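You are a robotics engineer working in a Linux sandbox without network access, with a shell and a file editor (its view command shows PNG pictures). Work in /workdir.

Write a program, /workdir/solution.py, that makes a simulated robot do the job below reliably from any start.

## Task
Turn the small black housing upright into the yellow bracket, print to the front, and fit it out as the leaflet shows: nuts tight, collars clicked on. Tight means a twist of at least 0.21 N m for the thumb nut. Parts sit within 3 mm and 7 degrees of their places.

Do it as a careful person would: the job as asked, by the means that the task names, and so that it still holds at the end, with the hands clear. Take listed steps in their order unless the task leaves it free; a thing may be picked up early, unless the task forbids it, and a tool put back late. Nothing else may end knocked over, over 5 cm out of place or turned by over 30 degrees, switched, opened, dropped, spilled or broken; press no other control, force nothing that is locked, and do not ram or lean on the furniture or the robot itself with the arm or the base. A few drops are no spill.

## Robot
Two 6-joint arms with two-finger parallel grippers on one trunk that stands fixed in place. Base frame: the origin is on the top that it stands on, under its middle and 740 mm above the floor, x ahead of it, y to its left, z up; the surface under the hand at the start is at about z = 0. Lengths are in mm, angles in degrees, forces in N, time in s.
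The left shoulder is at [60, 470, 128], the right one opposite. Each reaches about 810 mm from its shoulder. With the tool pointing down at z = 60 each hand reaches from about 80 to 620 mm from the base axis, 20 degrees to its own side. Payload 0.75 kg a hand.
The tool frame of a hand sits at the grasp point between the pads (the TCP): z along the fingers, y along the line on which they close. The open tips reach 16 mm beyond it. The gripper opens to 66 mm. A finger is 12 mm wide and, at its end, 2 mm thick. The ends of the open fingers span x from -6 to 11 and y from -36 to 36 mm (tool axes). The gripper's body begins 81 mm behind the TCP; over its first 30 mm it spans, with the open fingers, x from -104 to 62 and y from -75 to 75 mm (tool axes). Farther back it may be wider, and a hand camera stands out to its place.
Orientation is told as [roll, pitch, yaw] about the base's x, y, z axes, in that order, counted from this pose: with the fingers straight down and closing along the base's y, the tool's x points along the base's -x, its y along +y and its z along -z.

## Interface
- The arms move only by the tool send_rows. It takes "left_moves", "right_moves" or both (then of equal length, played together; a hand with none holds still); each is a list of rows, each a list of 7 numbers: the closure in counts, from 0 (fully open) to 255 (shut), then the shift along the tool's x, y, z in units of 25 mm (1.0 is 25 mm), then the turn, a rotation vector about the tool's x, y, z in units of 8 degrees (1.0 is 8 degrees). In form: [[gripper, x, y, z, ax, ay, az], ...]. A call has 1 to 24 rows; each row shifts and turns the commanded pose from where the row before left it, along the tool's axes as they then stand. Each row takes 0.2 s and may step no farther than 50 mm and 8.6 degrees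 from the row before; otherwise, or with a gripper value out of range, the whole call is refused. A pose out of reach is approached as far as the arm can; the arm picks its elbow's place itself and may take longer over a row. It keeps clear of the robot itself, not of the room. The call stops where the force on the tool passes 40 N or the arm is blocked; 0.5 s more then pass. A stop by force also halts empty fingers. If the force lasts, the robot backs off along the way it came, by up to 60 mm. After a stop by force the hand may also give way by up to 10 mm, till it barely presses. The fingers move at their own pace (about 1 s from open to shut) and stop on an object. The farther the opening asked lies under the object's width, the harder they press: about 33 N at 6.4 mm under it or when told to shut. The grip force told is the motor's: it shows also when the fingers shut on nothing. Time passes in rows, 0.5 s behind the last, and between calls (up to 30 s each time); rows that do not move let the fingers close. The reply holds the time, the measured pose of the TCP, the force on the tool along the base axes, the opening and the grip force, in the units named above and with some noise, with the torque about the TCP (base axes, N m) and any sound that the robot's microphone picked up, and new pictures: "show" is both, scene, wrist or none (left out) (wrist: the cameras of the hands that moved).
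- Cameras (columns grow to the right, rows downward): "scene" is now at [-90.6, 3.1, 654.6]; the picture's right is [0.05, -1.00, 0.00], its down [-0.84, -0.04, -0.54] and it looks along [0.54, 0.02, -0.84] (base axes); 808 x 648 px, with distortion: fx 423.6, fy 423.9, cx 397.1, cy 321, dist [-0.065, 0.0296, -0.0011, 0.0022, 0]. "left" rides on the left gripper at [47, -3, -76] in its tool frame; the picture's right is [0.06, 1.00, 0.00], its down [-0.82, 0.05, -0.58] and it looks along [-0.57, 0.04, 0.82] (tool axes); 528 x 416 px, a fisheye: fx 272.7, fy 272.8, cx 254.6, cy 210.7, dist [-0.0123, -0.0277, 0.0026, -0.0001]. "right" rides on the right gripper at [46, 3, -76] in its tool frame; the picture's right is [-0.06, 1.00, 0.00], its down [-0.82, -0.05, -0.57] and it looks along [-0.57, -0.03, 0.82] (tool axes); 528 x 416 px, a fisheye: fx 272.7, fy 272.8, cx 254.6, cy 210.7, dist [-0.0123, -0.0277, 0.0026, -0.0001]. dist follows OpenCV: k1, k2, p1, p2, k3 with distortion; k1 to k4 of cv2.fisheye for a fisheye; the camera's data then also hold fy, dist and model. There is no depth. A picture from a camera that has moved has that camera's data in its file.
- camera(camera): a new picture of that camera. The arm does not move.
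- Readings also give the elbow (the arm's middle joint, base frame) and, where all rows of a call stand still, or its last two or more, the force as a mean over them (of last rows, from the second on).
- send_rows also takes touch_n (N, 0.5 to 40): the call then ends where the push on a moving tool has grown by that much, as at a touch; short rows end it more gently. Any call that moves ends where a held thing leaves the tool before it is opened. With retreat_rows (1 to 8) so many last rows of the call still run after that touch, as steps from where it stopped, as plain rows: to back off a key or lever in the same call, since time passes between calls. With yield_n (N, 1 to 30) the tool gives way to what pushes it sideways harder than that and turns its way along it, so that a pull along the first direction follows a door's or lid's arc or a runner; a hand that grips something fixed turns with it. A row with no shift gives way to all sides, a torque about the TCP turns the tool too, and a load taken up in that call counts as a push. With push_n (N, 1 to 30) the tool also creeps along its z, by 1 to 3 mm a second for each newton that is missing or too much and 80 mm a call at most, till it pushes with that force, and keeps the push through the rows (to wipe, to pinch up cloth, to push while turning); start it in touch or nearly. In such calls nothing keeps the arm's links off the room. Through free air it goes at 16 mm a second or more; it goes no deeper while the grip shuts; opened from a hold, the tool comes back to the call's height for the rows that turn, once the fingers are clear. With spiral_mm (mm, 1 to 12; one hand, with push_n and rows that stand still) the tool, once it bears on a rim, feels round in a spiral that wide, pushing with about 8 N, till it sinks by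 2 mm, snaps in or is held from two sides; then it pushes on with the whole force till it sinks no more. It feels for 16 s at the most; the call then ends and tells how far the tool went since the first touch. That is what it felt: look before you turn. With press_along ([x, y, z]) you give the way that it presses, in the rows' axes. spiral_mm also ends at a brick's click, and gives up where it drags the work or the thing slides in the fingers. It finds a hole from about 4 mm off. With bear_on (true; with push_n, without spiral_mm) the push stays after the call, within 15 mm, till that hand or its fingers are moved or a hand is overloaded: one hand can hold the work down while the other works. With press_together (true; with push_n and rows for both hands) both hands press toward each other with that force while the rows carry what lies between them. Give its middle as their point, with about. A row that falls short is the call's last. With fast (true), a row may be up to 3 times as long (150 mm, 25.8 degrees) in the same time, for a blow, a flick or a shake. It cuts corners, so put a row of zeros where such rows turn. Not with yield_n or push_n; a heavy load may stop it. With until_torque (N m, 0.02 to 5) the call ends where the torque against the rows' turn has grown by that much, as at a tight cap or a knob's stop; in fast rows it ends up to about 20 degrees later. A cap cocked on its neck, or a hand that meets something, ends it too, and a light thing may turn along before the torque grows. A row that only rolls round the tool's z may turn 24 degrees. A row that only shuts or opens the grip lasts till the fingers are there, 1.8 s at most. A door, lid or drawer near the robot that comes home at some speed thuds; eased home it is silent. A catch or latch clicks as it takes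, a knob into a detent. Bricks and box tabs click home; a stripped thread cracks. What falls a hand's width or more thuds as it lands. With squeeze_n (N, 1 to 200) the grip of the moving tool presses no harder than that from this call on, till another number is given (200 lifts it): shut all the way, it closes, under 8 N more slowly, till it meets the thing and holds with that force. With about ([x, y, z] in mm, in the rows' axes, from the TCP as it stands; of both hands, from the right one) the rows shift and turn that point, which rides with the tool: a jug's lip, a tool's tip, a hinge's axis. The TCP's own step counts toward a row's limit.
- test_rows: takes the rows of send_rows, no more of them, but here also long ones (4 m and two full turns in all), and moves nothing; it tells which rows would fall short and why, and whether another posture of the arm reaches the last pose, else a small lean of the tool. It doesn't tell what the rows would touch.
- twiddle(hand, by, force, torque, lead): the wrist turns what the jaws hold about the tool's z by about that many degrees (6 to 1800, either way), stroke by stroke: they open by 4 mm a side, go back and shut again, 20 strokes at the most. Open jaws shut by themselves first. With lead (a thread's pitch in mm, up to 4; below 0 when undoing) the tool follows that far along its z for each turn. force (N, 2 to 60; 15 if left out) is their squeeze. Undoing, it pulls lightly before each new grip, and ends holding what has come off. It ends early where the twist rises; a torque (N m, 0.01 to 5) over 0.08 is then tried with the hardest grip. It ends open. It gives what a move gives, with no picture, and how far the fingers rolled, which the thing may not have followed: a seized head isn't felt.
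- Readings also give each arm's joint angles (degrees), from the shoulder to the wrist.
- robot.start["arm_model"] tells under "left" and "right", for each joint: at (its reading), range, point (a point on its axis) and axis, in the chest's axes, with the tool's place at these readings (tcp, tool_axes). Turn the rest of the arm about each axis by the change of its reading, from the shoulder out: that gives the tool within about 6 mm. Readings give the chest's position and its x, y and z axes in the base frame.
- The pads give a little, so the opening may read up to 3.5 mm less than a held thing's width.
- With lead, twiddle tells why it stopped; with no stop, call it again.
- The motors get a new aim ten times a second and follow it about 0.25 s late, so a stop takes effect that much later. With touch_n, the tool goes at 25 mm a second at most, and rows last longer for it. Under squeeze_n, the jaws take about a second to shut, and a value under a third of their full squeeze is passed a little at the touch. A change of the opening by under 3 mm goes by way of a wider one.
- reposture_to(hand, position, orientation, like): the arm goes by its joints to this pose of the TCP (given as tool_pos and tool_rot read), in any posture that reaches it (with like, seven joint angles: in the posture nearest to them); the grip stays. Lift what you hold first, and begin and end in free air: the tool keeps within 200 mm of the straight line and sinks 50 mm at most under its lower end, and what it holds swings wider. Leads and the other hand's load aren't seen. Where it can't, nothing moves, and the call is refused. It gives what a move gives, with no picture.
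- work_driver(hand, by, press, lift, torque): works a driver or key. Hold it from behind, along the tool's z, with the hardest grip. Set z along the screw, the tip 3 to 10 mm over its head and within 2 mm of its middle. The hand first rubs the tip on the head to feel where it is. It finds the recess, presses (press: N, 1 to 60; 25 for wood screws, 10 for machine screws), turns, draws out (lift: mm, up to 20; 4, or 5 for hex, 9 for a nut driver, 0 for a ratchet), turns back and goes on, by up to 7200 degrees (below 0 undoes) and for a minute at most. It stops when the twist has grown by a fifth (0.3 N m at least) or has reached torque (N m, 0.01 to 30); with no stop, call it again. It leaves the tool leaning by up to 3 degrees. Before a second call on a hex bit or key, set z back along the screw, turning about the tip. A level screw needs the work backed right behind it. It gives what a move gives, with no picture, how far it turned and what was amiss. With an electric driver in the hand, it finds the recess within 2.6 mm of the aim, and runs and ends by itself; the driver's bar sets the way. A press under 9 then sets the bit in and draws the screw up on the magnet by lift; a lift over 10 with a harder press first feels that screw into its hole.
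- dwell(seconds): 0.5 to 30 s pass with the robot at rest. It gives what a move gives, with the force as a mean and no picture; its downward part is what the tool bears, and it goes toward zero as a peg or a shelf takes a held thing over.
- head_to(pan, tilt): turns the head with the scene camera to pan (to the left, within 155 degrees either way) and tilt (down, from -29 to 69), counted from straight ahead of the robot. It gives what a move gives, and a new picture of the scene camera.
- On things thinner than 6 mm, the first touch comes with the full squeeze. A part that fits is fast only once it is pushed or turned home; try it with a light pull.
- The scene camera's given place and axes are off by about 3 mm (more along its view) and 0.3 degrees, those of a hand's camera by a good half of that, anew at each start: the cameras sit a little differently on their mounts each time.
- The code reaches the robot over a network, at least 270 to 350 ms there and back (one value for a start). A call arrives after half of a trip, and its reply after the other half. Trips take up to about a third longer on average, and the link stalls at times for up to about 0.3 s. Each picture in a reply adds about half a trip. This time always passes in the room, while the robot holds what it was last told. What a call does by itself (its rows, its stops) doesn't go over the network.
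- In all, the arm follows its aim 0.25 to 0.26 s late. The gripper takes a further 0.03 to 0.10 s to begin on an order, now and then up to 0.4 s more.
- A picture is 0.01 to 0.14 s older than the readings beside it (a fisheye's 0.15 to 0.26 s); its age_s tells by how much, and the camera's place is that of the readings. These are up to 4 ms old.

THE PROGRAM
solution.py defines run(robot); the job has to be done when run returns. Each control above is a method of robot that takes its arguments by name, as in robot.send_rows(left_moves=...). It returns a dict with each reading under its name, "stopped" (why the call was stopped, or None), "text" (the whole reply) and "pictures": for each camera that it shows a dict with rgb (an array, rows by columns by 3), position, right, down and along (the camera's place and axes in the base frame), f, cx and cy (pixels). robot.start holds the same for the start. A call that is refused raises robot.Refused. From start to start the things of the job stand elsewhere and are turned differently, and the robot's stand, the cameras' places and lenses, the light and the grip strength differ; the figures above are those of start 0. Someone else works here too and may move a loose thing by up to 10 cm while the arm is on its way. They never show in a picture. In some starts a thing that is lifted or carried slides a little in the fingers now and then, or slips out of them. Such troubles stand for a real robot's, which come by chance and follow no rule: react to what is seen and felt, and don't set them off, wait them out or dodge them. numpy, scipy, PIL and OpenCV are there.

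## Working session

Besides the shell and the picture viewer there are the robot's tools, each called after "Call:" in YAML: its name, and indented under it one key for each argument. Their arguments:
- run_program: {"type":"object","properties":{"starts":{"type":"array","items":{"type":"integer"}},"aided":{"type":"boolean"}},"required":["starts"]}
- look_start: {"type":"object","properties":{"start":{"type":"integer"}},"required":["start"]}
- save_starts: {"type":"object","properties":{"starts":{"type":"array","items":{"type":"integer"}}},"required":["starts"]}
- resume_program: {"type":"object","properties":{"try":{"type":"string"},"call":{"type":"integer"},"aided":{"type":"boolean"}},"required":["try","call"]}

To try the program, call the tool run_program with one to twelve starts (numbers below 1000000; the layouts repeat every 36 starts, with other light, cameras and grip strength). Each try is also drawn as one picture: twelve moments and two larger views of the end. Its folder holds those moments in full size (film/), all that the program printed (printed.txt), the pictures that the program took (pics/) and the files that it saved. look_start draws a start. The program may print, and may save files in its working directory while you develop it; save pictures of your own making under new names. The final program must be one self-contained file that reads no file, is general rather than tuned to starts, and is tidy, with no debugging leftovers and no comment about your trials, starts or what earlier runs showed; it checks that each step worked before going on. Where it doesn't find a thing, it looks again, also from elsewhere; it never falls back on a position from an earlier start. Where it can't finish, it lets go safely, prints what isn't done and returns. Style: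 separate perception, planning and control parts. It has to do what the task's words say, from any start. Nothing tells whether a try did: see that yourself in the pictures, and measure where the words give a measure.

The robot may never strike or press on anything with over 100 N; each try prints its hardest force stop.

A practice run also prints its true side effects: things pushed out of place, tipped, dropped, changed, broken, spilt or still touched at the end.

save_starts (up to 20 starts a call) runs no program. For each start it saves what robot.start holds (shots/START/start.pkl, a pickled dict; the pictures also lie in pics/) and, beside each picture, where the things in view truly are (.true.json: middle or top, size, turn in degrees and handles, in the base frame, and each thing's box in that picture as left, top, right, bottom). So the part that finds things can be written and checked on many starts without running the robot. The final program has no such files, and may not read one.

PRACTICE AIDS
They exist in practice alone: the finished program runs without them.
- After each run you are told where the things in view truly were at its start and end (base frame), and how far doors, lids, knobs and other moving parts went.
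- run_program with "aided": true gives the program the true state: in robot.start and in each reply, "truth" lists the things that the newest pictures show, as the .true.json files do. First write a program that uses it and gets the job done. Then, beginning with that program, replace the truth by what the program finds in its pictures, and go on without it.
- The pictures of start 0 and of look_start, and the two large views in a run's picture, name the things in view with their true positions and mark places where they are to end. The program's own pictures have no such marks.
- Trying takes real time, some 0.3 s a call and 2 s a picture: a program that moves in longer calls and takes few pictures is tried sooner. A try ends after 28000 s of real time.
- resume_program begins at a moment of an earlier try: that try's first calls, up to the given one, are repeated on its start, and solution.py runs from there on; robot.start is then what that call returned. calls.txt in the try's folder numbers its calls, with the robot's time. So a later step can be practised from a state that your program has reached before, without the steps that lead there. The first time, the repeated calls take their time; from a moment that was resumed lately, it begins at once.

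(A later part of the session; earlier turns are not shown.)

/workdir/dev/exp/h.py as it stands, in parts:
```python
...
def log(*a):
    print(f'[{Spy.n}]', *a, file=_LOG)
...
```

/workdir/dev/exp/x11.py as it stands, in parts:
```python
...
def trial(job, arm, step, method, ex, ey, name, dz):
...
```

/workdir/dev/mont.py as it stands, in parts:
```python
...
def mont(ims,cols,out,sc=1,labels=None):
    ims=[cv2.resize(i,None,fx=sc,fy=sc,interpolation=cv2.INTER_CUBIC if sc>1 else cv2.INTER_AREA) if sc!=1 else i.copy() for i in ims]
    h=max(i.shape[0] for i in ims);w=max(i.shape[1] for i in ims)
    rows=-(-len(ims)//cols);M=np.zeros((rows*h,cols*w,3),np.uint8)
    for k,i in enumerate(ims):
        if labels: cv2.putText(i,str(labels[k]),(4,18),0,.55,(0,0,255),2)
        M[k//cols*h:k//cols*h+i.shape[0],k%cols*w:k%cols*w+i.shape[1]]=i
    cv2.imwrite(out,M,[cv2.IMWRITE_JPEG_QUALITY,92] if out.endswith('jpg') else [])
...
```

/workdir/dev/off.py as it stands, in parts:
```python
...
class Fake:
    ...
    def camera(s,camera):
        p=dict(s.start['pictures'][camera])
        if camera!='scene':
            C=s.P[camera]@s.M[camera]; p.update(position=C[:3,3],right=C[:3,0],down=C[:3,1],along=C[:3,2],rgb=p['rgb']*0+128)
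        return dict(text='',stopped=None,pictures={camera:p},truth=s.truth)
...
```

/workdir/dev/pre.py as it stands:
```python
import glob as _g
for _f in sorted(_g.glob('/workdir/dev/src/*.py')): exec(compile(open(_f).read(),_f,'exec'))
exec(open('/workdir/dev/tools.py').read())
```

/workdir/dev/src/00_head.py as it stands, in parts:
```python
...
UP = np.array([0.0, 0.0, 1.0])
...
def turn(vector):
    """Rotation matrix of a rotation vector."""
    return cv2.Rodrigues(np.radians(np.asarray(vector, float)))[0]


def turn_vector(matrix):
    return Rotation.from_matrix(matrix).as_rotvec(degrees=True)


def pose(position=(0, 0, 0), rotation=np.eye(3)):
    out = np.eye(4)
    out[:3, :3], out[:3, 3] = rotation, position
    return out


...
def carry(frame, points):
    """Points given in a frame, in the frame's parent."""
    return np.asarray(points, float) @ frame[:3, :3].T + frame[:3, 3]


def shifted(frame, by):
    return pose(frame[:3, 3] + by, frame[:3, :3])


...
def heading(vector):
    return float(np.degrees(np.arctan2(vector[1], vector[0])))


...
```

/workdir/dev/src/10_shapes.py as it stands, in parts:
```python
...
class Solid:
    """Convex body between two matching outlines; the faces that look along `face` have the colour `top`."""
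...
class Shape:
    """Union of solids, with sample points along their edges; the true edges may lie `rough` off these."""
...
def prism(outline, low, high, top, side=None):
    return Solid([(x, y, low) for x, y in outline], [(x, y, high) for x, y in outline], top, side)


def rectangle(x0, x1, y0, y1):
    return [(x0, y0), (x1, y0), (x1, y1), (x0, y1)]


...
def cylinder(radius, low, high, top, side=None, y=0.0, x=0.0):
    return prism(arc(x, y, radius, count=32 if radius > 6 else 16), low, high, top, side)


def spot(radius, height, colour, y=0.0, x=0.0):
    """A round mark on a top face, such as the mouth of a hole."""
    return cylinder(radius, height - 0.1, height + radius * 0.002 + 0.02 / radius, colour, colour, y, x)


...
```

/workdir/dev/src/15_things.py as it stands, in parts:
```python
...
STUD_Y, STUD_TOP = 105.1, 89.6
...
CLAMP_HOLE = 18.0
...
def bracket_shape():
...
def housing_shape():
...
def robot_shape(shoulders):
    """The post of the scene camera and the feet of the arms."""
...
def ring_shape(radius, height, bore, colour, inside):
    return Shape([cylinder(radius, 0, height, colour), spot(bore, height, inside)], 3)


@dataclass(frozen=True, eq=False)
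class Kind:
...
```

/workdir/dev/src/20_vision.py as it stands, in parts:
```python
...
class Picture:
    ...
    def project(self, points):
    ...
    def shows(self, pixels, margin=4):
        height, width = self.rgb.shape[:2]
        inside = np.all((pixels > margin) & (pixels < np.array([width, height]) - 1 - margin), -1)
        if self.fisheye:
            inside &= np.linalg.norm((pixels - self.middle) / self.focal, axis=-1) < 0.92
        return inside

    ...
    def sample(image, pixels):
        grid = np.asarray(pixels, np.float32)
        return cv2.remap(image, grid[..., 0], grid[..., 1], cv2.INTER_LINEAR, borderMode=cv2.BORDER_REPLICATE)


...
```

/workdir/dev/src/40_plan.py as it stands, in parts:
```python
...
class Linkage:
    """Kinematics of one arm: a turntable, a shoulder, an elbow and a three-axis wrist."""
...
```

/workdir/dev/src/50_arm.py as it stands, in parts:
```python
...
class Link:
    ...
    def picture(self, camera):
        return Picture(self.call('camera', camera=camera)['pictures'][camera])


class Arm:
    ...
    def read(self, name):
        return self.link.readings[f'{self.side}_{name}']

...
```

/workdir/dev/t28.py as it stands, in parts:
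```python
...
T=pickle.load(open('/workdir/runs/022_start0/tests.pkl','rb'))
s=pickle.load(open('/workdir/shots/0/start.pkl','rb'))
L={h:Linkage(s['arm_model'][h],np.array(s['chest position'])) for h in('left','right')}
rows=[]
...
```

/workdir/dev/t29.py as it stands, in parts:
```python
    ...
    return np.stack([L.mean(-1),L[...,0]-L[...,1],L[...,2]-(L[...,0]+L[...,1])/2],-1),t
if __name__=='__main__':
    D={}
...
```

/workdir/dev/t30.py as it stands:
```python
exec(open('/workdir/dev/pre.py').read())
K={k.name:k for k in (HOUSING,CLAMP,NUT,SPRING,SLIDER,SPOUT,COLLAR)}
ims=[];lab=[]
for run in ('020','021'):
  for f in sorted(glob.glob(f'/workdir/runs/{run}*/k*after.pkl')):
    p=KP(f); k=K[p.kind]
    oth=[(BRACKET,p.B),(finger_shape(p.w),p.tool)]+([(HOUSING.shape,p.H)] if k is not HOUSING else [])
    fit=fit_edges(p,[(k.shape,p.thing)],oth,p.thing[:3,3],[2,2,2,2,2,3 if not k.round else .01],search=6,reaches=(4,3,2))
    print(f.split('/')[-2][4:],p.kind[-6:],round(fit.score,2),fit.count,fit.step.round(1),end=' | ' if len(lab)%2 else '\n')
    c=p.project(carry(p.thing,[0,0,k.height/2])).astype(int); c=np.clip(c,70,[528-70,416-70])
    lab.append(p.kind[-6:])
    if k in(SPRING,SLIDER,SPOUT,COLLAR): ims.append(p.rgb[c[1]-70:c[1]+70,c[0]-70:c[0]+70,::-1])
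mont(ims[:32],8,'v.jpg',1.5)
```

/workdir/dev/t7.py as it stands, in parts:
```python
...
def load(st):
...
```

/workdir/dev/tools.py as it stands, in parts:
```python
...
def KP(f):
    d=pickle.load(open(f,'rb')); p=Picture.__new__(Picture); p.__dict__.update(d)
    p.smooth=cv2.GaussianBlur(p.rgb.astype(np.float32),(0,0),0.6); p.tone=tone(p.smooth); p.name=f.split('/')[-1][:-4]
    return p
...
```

View /workdir/dev/v.jpg

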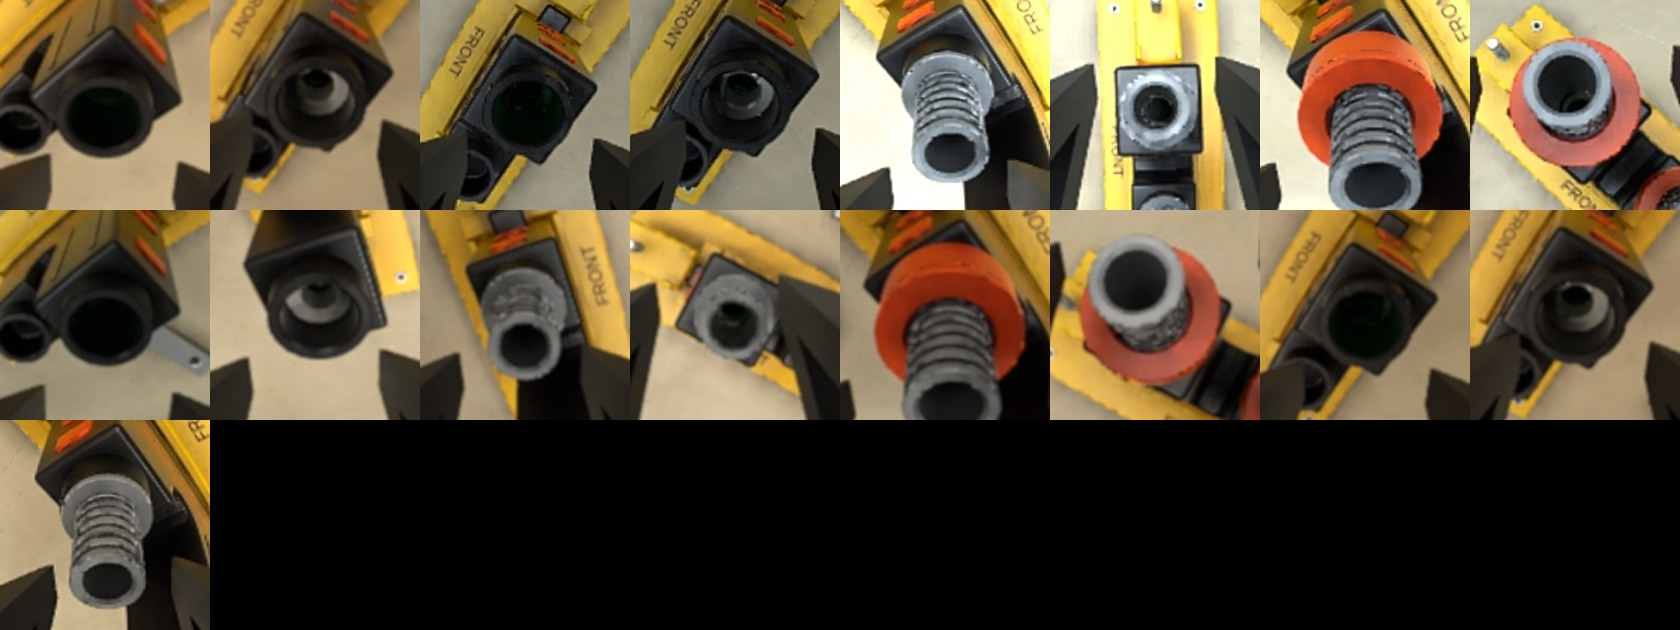

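```bash
cd /workdir/dev; cp -r src src_v1; python3 - <<'E'
import re
s=open('src/15_things.py').read()
a=s.index('@dataclass(frozen=True, eq=False)')
s=s[:a]+'''STANDING, LYING, HEAD_DOWN = (0, 0, 0), (0, 90, 0), (0, 180, 0)


@dataclass(frozen=True, eq=False)
class Kind:
    """A sort of thing. Its frame has the origin in the middle of its underside."""
    name: str
    colour: str
    shape: Shape
    height: float
    radius: float              # of a circle round it, seen from above
    width: float = 0.0         # between the fingers
    grip: tuple = (0, 0, 0)    # the point that the finger tips go to
    round: bool = True
    rests: tuple = (STANDING,)  # the ways it may rest on the table, as turns from the way it is fitted
    depth_doubt: float = 1.2   # how well its size in a hand's picture tells its distance

    @property
    def middle(self):
        return self.height / 2 * UP

    def resting(self, rest, place=(0, 0), yaw=0.0):
        """Its pose on the table, with its middle over a place."""
        rotation = turn(yaw * UP) @ turn(rest)
        lowest = min((solid.corners @ rotation[2]).min() for solid in self.shape.solids)
        return pose([*(place[:2] - (rotation @ self.middle)[:2]), min(-lowest, 0) if rest == STANDING else -lowest], rotation)


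def tent_shape(height):
    """The leaflet up to a height. Its frame: origin under the middle of its lower front edge, print toward -x."""
    lean = height / 265
    return Shape([Solid([(x, y, 0) for x, y in rectangle(0, 193, -210, 210)],
                        [(x, y, height) for x, y in rectangle(132 * lean, 193 - 55 * lean, -210, 210)], 'white', 'white')], 10)


LEAFLET = Kind('leaflet', 'paper', tent_shape(265), 0, 230, round=False)
BRACKET = Kind('bracket', 'yellow', bracket_shape(), STUD_TOP, 144, round=False)
HOUSING = Kind('housing', 'black', housing_shape(), 174, 64, 41.5, (0, 30, 128), round=False,
               rests=(STANDING, LYING, (0, -90, 0), (-96.9, 0, 0), (103.8, 0, 0)))
CLAMP = Kind('toe clamp', 'grey', Shape([prism(rectangle(-34, 34, -11, 11), 0, 12, 'steel', 'shade'),
                                         spot(5.4, 12, 'hole', x=CLAMP_HOLE)], 2), 12, 36, 22, (16, 0, 4), round=False)
NUT = Kind('thumb nut', 'yellow', Shape([cylinder(8, 0, 6, 'brass'), cylinder(14.6, 6, 16, 'brass'), spot(4.6, 16, 'thread')], 3, rough=0.4),
           16, 15, 30, (0, 0, 4), rests=(STANDING, LYING), depth_doubt=3.0)
SPRING = Kind('spring', 'green', ring_shape(10.2, 45, 6.5, 'green', 'green side'), 45, 11, 21, (0, 0, 32), rests=(STANDING, LYING))
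SLIDER = Kind('slider', 'grey', ring_shape(11, 14, 6, 'white', 'white side'), 14, 11, 22, (0, 0, 7.5), rests=(STANDING, LYING))
SPOUT = Kind('hose spout', 'grey', Shape([cylinder(11, 0, 14, 'grey'), cylinder(15.5, 14, 17, 'grey'), cylinder(10.2, 17, 50, 'grey'),
                                          spot(7, 50, 'hole')], 3, rough=0.2), 50, 16, 20, (0, 0, 30), rests=(STANDING, (0, 99.1, 0)))
COLLAR = Kind('collar', 'orange', ring_shape(20, 20.5, 11.4, 'orange', 'orange side'), 20.5, 20, 40, (0, 0, 8), rests=(STANDING, LYING))


@dataclass(eq=False)
class Thing:
    kind: Kind
    pose: np.ndarray

    @property
    def body(self):
        return self.kind.shape, self.pose

    @property
    def middle(self):
        return carry(self.pose, self.kind.middle)


'''
open('src/15_things.py','w').write(s)
E
cat > src/27_survey.py <<'E'
def ramp(values, low, high):
    return np.clip((values - low) / (high - low), 0, 1)


class TopView:
    """A picture laid onto the table's plane, in which each thing shows as its shadow from the camera.

    Colours are judged against the table's own, which takes out the light and the shade.
    """
    CELL = 1.5
    CORNER, SIZE = np.array([-70.0, -580.0]), np.array([530, 774])

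    def __init__(self, picture, fixed):
        self.eye = picture.pose[:3, 3]
        places = self.CORNER + self.CELL * np.moveaxis(np.indices(self.SIZE), 0, -1)
        pixels = picture.project(np.dstack([places, np.zeros(self.SIZE)]))
        self.free = picture.shows(pixels).astype(np.float32)
        for body in fixed:
            self.cover(body)
        rgb = picture.sample(picture.smooth, pixels) + 8
        bare = (self.free > 0) & (np.abs(places - [280, 0]) < [240, 440]).all(-1)
        self.table = np.median(rgb[bare] if bare.any() else rgb.reshape(-1, 3), 0)
        self.colours = self.classify(rgb)
        self.colours['paper'] = cv2.morphologyEx(self.colours['white'], cv2.MORPH_CLOSE, np.ones((41, 41)))

    def classify(self, rgb):
        """For each colour, how surely the samples have it."""
        r, g, b = np.moveaxis(np.log(rgb / self.table), -1, 0)
        light, red, blue = (r + g + b) / 3, r - g, b - (r + g) / 2
        orange, green = ramp(red, 0.3, 0.5), ramp(-red, 0.25, 0.45)
        grey = ramp(blue, 0.05, 0.12) * (1 - green)
        return {'orange': orange, 'green': green, 'yellow': ramp(-blue, 0.25, 0.45) * (1 - orange), 'grey': grey,
                'white': grey * ramp(light, -0.05, 0.1), 'black': np.maximum(ramp(-light, 0.55, 0.8) * ramp(blue, -0.02, 0.06), orange)}

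    def shadow(self, body):
        """The outlines of a body's solids, in cells."""
        shape, frame = body
        for solid in shape.solids:
            corners = carry(frame, solid.corners) - self.eye
            flat = self.eye[:2] + corners[:, :2] * self.eye[2] / np.maximum(-corners[:, 2:], 0.06 * self.eye[2])
            yield ((flat - self.CORNER) / self.CELL)[:, ::-1]

    @staticmethod
    def paint(image, outlines, value, margin=0):
        for outline in outlines:
            hull = cv2.convexHull(np.int32(outline * 16))
            cv2.fillConvexPoly(image, hull, value, cv2.LINE_8, 4)
            if margin:
                cv2.polylines(image, [hull], True, value, 2 * margin, cv2.LINE_8, 4)

    def cover(self, body, margin=3):
        """Leaves what a body hides out of the search."""
        self.paint(self.free, self.shadow(body), 0, margin)

    def visible_share(self, thing):
        inside = np.zeros_like(self.free)
        self.paint(inside, self.shadow(thing.body), 1)
        return (inside * self.free).sum() / max(inside.sum(), 1)

    @staticmethod
    def _window(image, corner, size):
        return cv2.warpAffine(image, np.float32([[1, 0, -corner[0]], [0, 1, -corner[1]]]), tuple(size), flags=cv2.INTER_NEAREST)

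    def match(self, thing, reach):
        """Shifts a thing by up to `reach` onto a patch of its colour. Returns how well the two agree, and the thing."""
        outlines = list(self.shadow(thing.body))
        corners = np.vstack(outlines)
        rim, reach = int(np.clip(0.15 * np.ptp(corners, axis=0).min(), 4, 10)), int(reach / self.CELL)
        low = np.maximum(np.floor(corners.min(0)), -40).astype(int) - rim
        size = np.maximum(np.minimum(np.ceil(corners.max(0)), self.SIZE[::-1] + 40).astype(int) + rim - low, 1)
        inside = np.zeros(size[::-1], np.float32)
        self.paint(inside, [outline - low - 0.0 for outline in outlines], 1)
        around = cv2.dilate(inside, np.ones((2 * rim + 1,) * 2)) - inside
        free = self._window(self.free, low - reach, size + 2 * reach)
        colour = self._window(self.colours[thing.kind.colour], low - reach, size + 2 * reach) * free
        common, seen, excess = (cv2.matchTemplate(image, mask, cv2.TM_CCORR) for image, mask in ((colour, inside), (free, inside), (colour, around)))
        score = common / (0.75 * seen + 0.25 * inside.sum() + excess + 1)
        best = np.unravel_index(np.argmax(score), score.shape)
        shift = (np.array(best) - reach) * self.CELL * max(0.2, 1 - thing.middle[2] / self.eye[2])
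        return float(score[best]), Thing(thing.kind, shifted(thing.pose, [*shift, 0]))

    def best_pose(self, kind, rest, place, reach, yaws):
        """The pose of one rest that matches best near a place: first roughly, then finely."""
        score, thing, yaw = 0.0, None, 0.0
        for turns in (yaws, np.arange(-8, 9, 2) * (len(yaws) > 1)):
            score, thing, yaw = max(((*self.match(Thing(kind, kind.resting(rest, place, yaw + by)), reach), yaw + by) for by in np.unique(turns)),
                                    key=lambda trial: trial[0])
            place, reach = thing.middle, 4 + kind.radius / 8
        return score, thing

    def patches(self, colour, least):
        """Middle and half the extent of each patch of a colour that has at least an area, the largest first."""
        mask = cv2.morphologyEx(np.uint8(self.colours[colour] * self.free > 0.5), cv2.MORPH_OPEN, np.ones((3, 3)))
        _, _, stats, middles = cv2.connectedComponentsWithStats(mask)
        return [(self.CORNER + self.CELL * middles[n, ::-1], self.CELL * stats[n, 2:4].max() / 2)
                for n in 1 + np.argsort(-stats[1:, 4]) if stats[n, 4] * self.CELL ** 2 > least]

    def explain(self, kinds, place, extent, yaws=range(0, 360, 15)):
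        """The thing that best explains a patch, and its score. A thing is more likely as it was laid out."""
        options = []
        for kind in kinds:
            for rest in kind.rests:
                height = Thing(kind, kind.resting(rest)).middle[2]
                under = place + (self.eye[:2] - place) * height / max(self.eye[2], 2 * height)
                score, thing = self.best_pose(kind, rest, under, 8 + 0.6 * extent, [0] if kind.round and rest == STANDING else yaws)
                options.append((score - 0.06 * (kind.round and rest != STANDING), thing))
        return max(options, key=lambda option: option[0])

    def find(self, kinds, least, most, enough, **options):
        """All the things of some kinds that have one colour, each with its score. What they hide is then left out."""
        found, tried = [], set()
        while patches := [(place, extent) for place, extent in self.patches(kinds[0].colour, least) if extent < most and (*place,) not in tried]:
            score, thing = self.explain(kinds, *patches[0], **options)
            tried.add((*patches[0][0],))
            if score > enough:
                found.append((score, thing))
                self.cover(thing.body, margin=2)
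        return found
E
cat > t31.py <<'E'
exec(open('/workdir/dev/pre.py').read())
s0=pickle.load(open('/workdir/shots/0/start.pkl','rb'))
def arms(p):
    L=[Linkage(s0['arm_model'][h],np.array(s0['chest position'])) for h in('left','right')]
    return [(robot_shape([l.shoulder for l in L]),pose())]
def survey(p):
    v=TopView(p,arms(p)); out=[]
    t=time.time()
    out+=v.find([BRACKET],8000,400,.5,yaws=range(-30,31,10)); t1=time.time()
    out+=v.find([LEAFLET],8000,900,.3,yaws=range(-45,46,10)); t2=time.time()
    out+=v.find([HOUSING],2500,200,.5); t3=time.time()
    for kinds in ([COLLAR],[NUT],[SPRING],[CLAMP,SPOUT,SLIDER]): out+=v.find(kinds,120,90,.45)
    return v,out,np.diff([t,t1,t2,t3,time.time()])
if __name__=='__main__':
  ims=[]
  for f in sys.argv[1:]:
    p=KP(sorted(glob.glob(f'/workdir/runs/{f}/k*scene.pkl'))[0]); v,out,T=survey(p)
    tr=[t for t in map(truth_thing,p.truth) if t]
    print(f,T)
    for sc,t in out:
        c=[o for o in tr if o.kind is t.kind]
        o=min(c,key=lambda o:np.linalg.norm(o.middle-t.middle)) if c else None
        print('  ',t.kind.name,round(sc,2),t.middle.round(),round(heading(t.pose[:3,1])-90),o and (t.middle-o.middle).round(),o and not t.kind.round and turn_vector(t.pose[:3,:3]@o.pose[:3,:3].T).round())
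    im=cv2.cvtColor(np.uint8(255*np.maximum.reduce([v.colours[k] for k in('grey','orange','green','yellow')])*(.4+.6*v.free)),8)
    for sc,t in out:
        for o in v.shadow(t.body): cv2.polylines(im,[cv2.convexHull(np.int32(o*16))],True,(0,0,255),1,8,4)
    ims.append(im[::-1,::-1])
  mont(ims,2,'v.jpg')
E
sed -i 's/(BRACKET,/(BRACKET.shape,/' t30.py; python3 t31.py 020_start0 020_start13 021_start19 021_start3
```

```text
020_start0 [0.23 0.77 2.31 1.6 ]
   bracket 0.96 [302.  50.  42.] 0 None None
   leaflet 0.9 [517.  39.   0.] 1 None None
   housing 0.68 [346. 333.  19.] 6 [-2.  1. -0.] [ 0. -0.  2.]
   collar 0.86 [ 294. -340.   10.] 0 [-3. -2.  0.] False
   collar 0.84 [ 343. -144.   10.] 0 [-3. -1.  0.] False
   thumb nut 0.88 [ 266. -255.    8.] 0 [-4. -1.  0.] False
   thumb nut 0.89 [ 177. -223.    8.] 0 [-4. -0.  0.] False
   spring 0.85 [471. 183.  22.] 0 [-1.  1.  0.] False
   hose spout 0.7 [ 519. -281.   14.] -152 [ 337. -161.  -11.] False
   toe clamp 0.71 [395.  63.   6.] -251 [-2.  0.  0.] [ 0.  0. -1.]
   hose spout 0.86 [463.  91.  25.] 0 [-1. -0.  0.] False
   hose spout 0.93 [ 179. -121.   25.] 0 [-3. -1.  0.] False
   slider 0.76 [193. 167.   7.] 0 [-1.  2.  0.] False
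020_start13 [0.22 0.84 1.7  4.14]
   bracket 0.96 [305.  48.  42.] 0 None None
   leaflet 0.89 [525.  62.   0.] -13 None None
   housing 0.67 [227. 311.  19.] -15 [ 8. -8. -0.] [0. 0. 2.]
   collar 0.85 [ 450. -256.   10.] 0 [-4.  2.  0.] False
   collar 0.84 [ 422. -101.   10.] 0 [-3. -0.  0.] False
   thumb nut 0.83 [ 274. -168.    8.] 0 [-1.  0.  0.] False
   thumb nut 0.84 [ 197. -217.    8.] 0 [-1.  4.  0.] False
   spring 0.8 [431. 185.  22.] 0 [-0. -6.  0.] False
   toe clamp 0.88 [ 158. -139.    6.] -208 [4. 0. 0.] [0. 0. 1.]
   toe clamp 0.73 [ 316. -374.    6.] 77 [ 1.  1. -0.] [  0.   0. 177.]
   hose spout 0.9 [ 116. -286.   25.] 0 [1. 3. 0.] False
   toe clamp 0.67 [121. 395.   6.] 45 [-33. 534.   0.] [  -0.   -0. -106.]
   hose spout 0.91 [116. -47.  25.] 0 [2. 0. 0.] False
   slider 0.53 [ -71. -250.   11.] 4 [-225. -348.    4.] False
   toe clamp 0.53 [ 120. -399.    6.] -225 [-195.  -24.    0.] [  -0.   -0. -125.]
   slider 0.87 [158.  96.   7.] 0 [ 4. -2.  0.] False
   slider 0.52 [155. 422.  11.] -212 [  1. 324.   4.] False
021_start19 [0.23 1.14 1.55 1.69]
   bracket 0.98 [159.  -0.  42.] 0 None None
   leaflet 0.93 [369.  88.   0.] -13 None None
   housing 0.73 [193. 261.  19.] -7 [ 5.  2. -0.] [ 0. -0.  2.]
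   collar 0.86 [ 279. -309.   10.] 0 [ 3. -2.  0.] False
   collar 0.81 [ 121. -312.   10.] 0 [ 2. -1.  0.] False
   thumb nut 0.89 [ 192. -292.    8.] 0 [ 2. -0.  0.] False
   thumb nut 0.9 [  12. -301.    8.] 0 [ 2. -0.  0.] False
   spring 0.88 [264. -10.  22.] 0 [ 3. -1.  0.] False
   toe clamp 0.76 [ 359. -251.    6.] 56 [ 6. -3.  0.] [0. 0. 0.]
   toe clamp 0.79 [ 348. -370.    6.] -247 [ 6. -5. -0.] [0. 0. 3.]
   hose spout 0.88 [ 226. -480.   25.] 0 [ 3. -3.  0.] False
   hose spout 0.91 [ 149. -245.   25.] 0 [ 2. -2.  0.] False
   toe clamp 0.47 [123. 405.   6.] 43 [-230.  653.    0.] [  0.   0. -13.]
   slider 0.78 [ 44. 299.   7.] 0 [4. 2. 0.] False
021_start3 [0.17 0.58 1.56 1.89]
   bracket 0.96 [260.  -0.  42.] 0 None None
   leaflet 0.9 [491. -44.   0.] -7 None None
   housing 0.75 [250. 253.  19.] 11 [ 3.  2. -0.] [-0. -0.  2.]
   collar 0.88 [ 294. -388.   10.] 0 [ 8. -4.  0.] False
   collar 0.85 [ 335. -223.   10.] 0 [ 8. -2.  0.] False
   thumb nut 0.87 [ 225. -314.    8.] 0 [ 6. -3.  0.] False
   thumb nut 0.88 [ 270. -224.    8.] 0 [ 6. -1.  0.] False
   spring 0.87 [394.  39.  22.] 0 [5. 1. 0.] False
   toe clamp 0.88 [   8. -105.    6.] -229 [ 3. -3.  0.] [  -0.   -0. -178.]
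   toe clamp 0.83 [396. -12.   6.] 17 [9. 1. 0.] [0. 0. 1.]
   hose spout 0.88 [ 410. -313.   25.] 0 [10. -3.  0.] False
   hose spout 0.91 [ 91. -83.  25.] 0 [ 3. -2.  0.] False
   toe clamp 0.47 [ 135. -417.    6.] -225 [ 130. -315.    0.] [  -0.   -0. -174.]
   slider 0.8 [188. -76.   7.] 0 [ 6. -2.  0.] False
```

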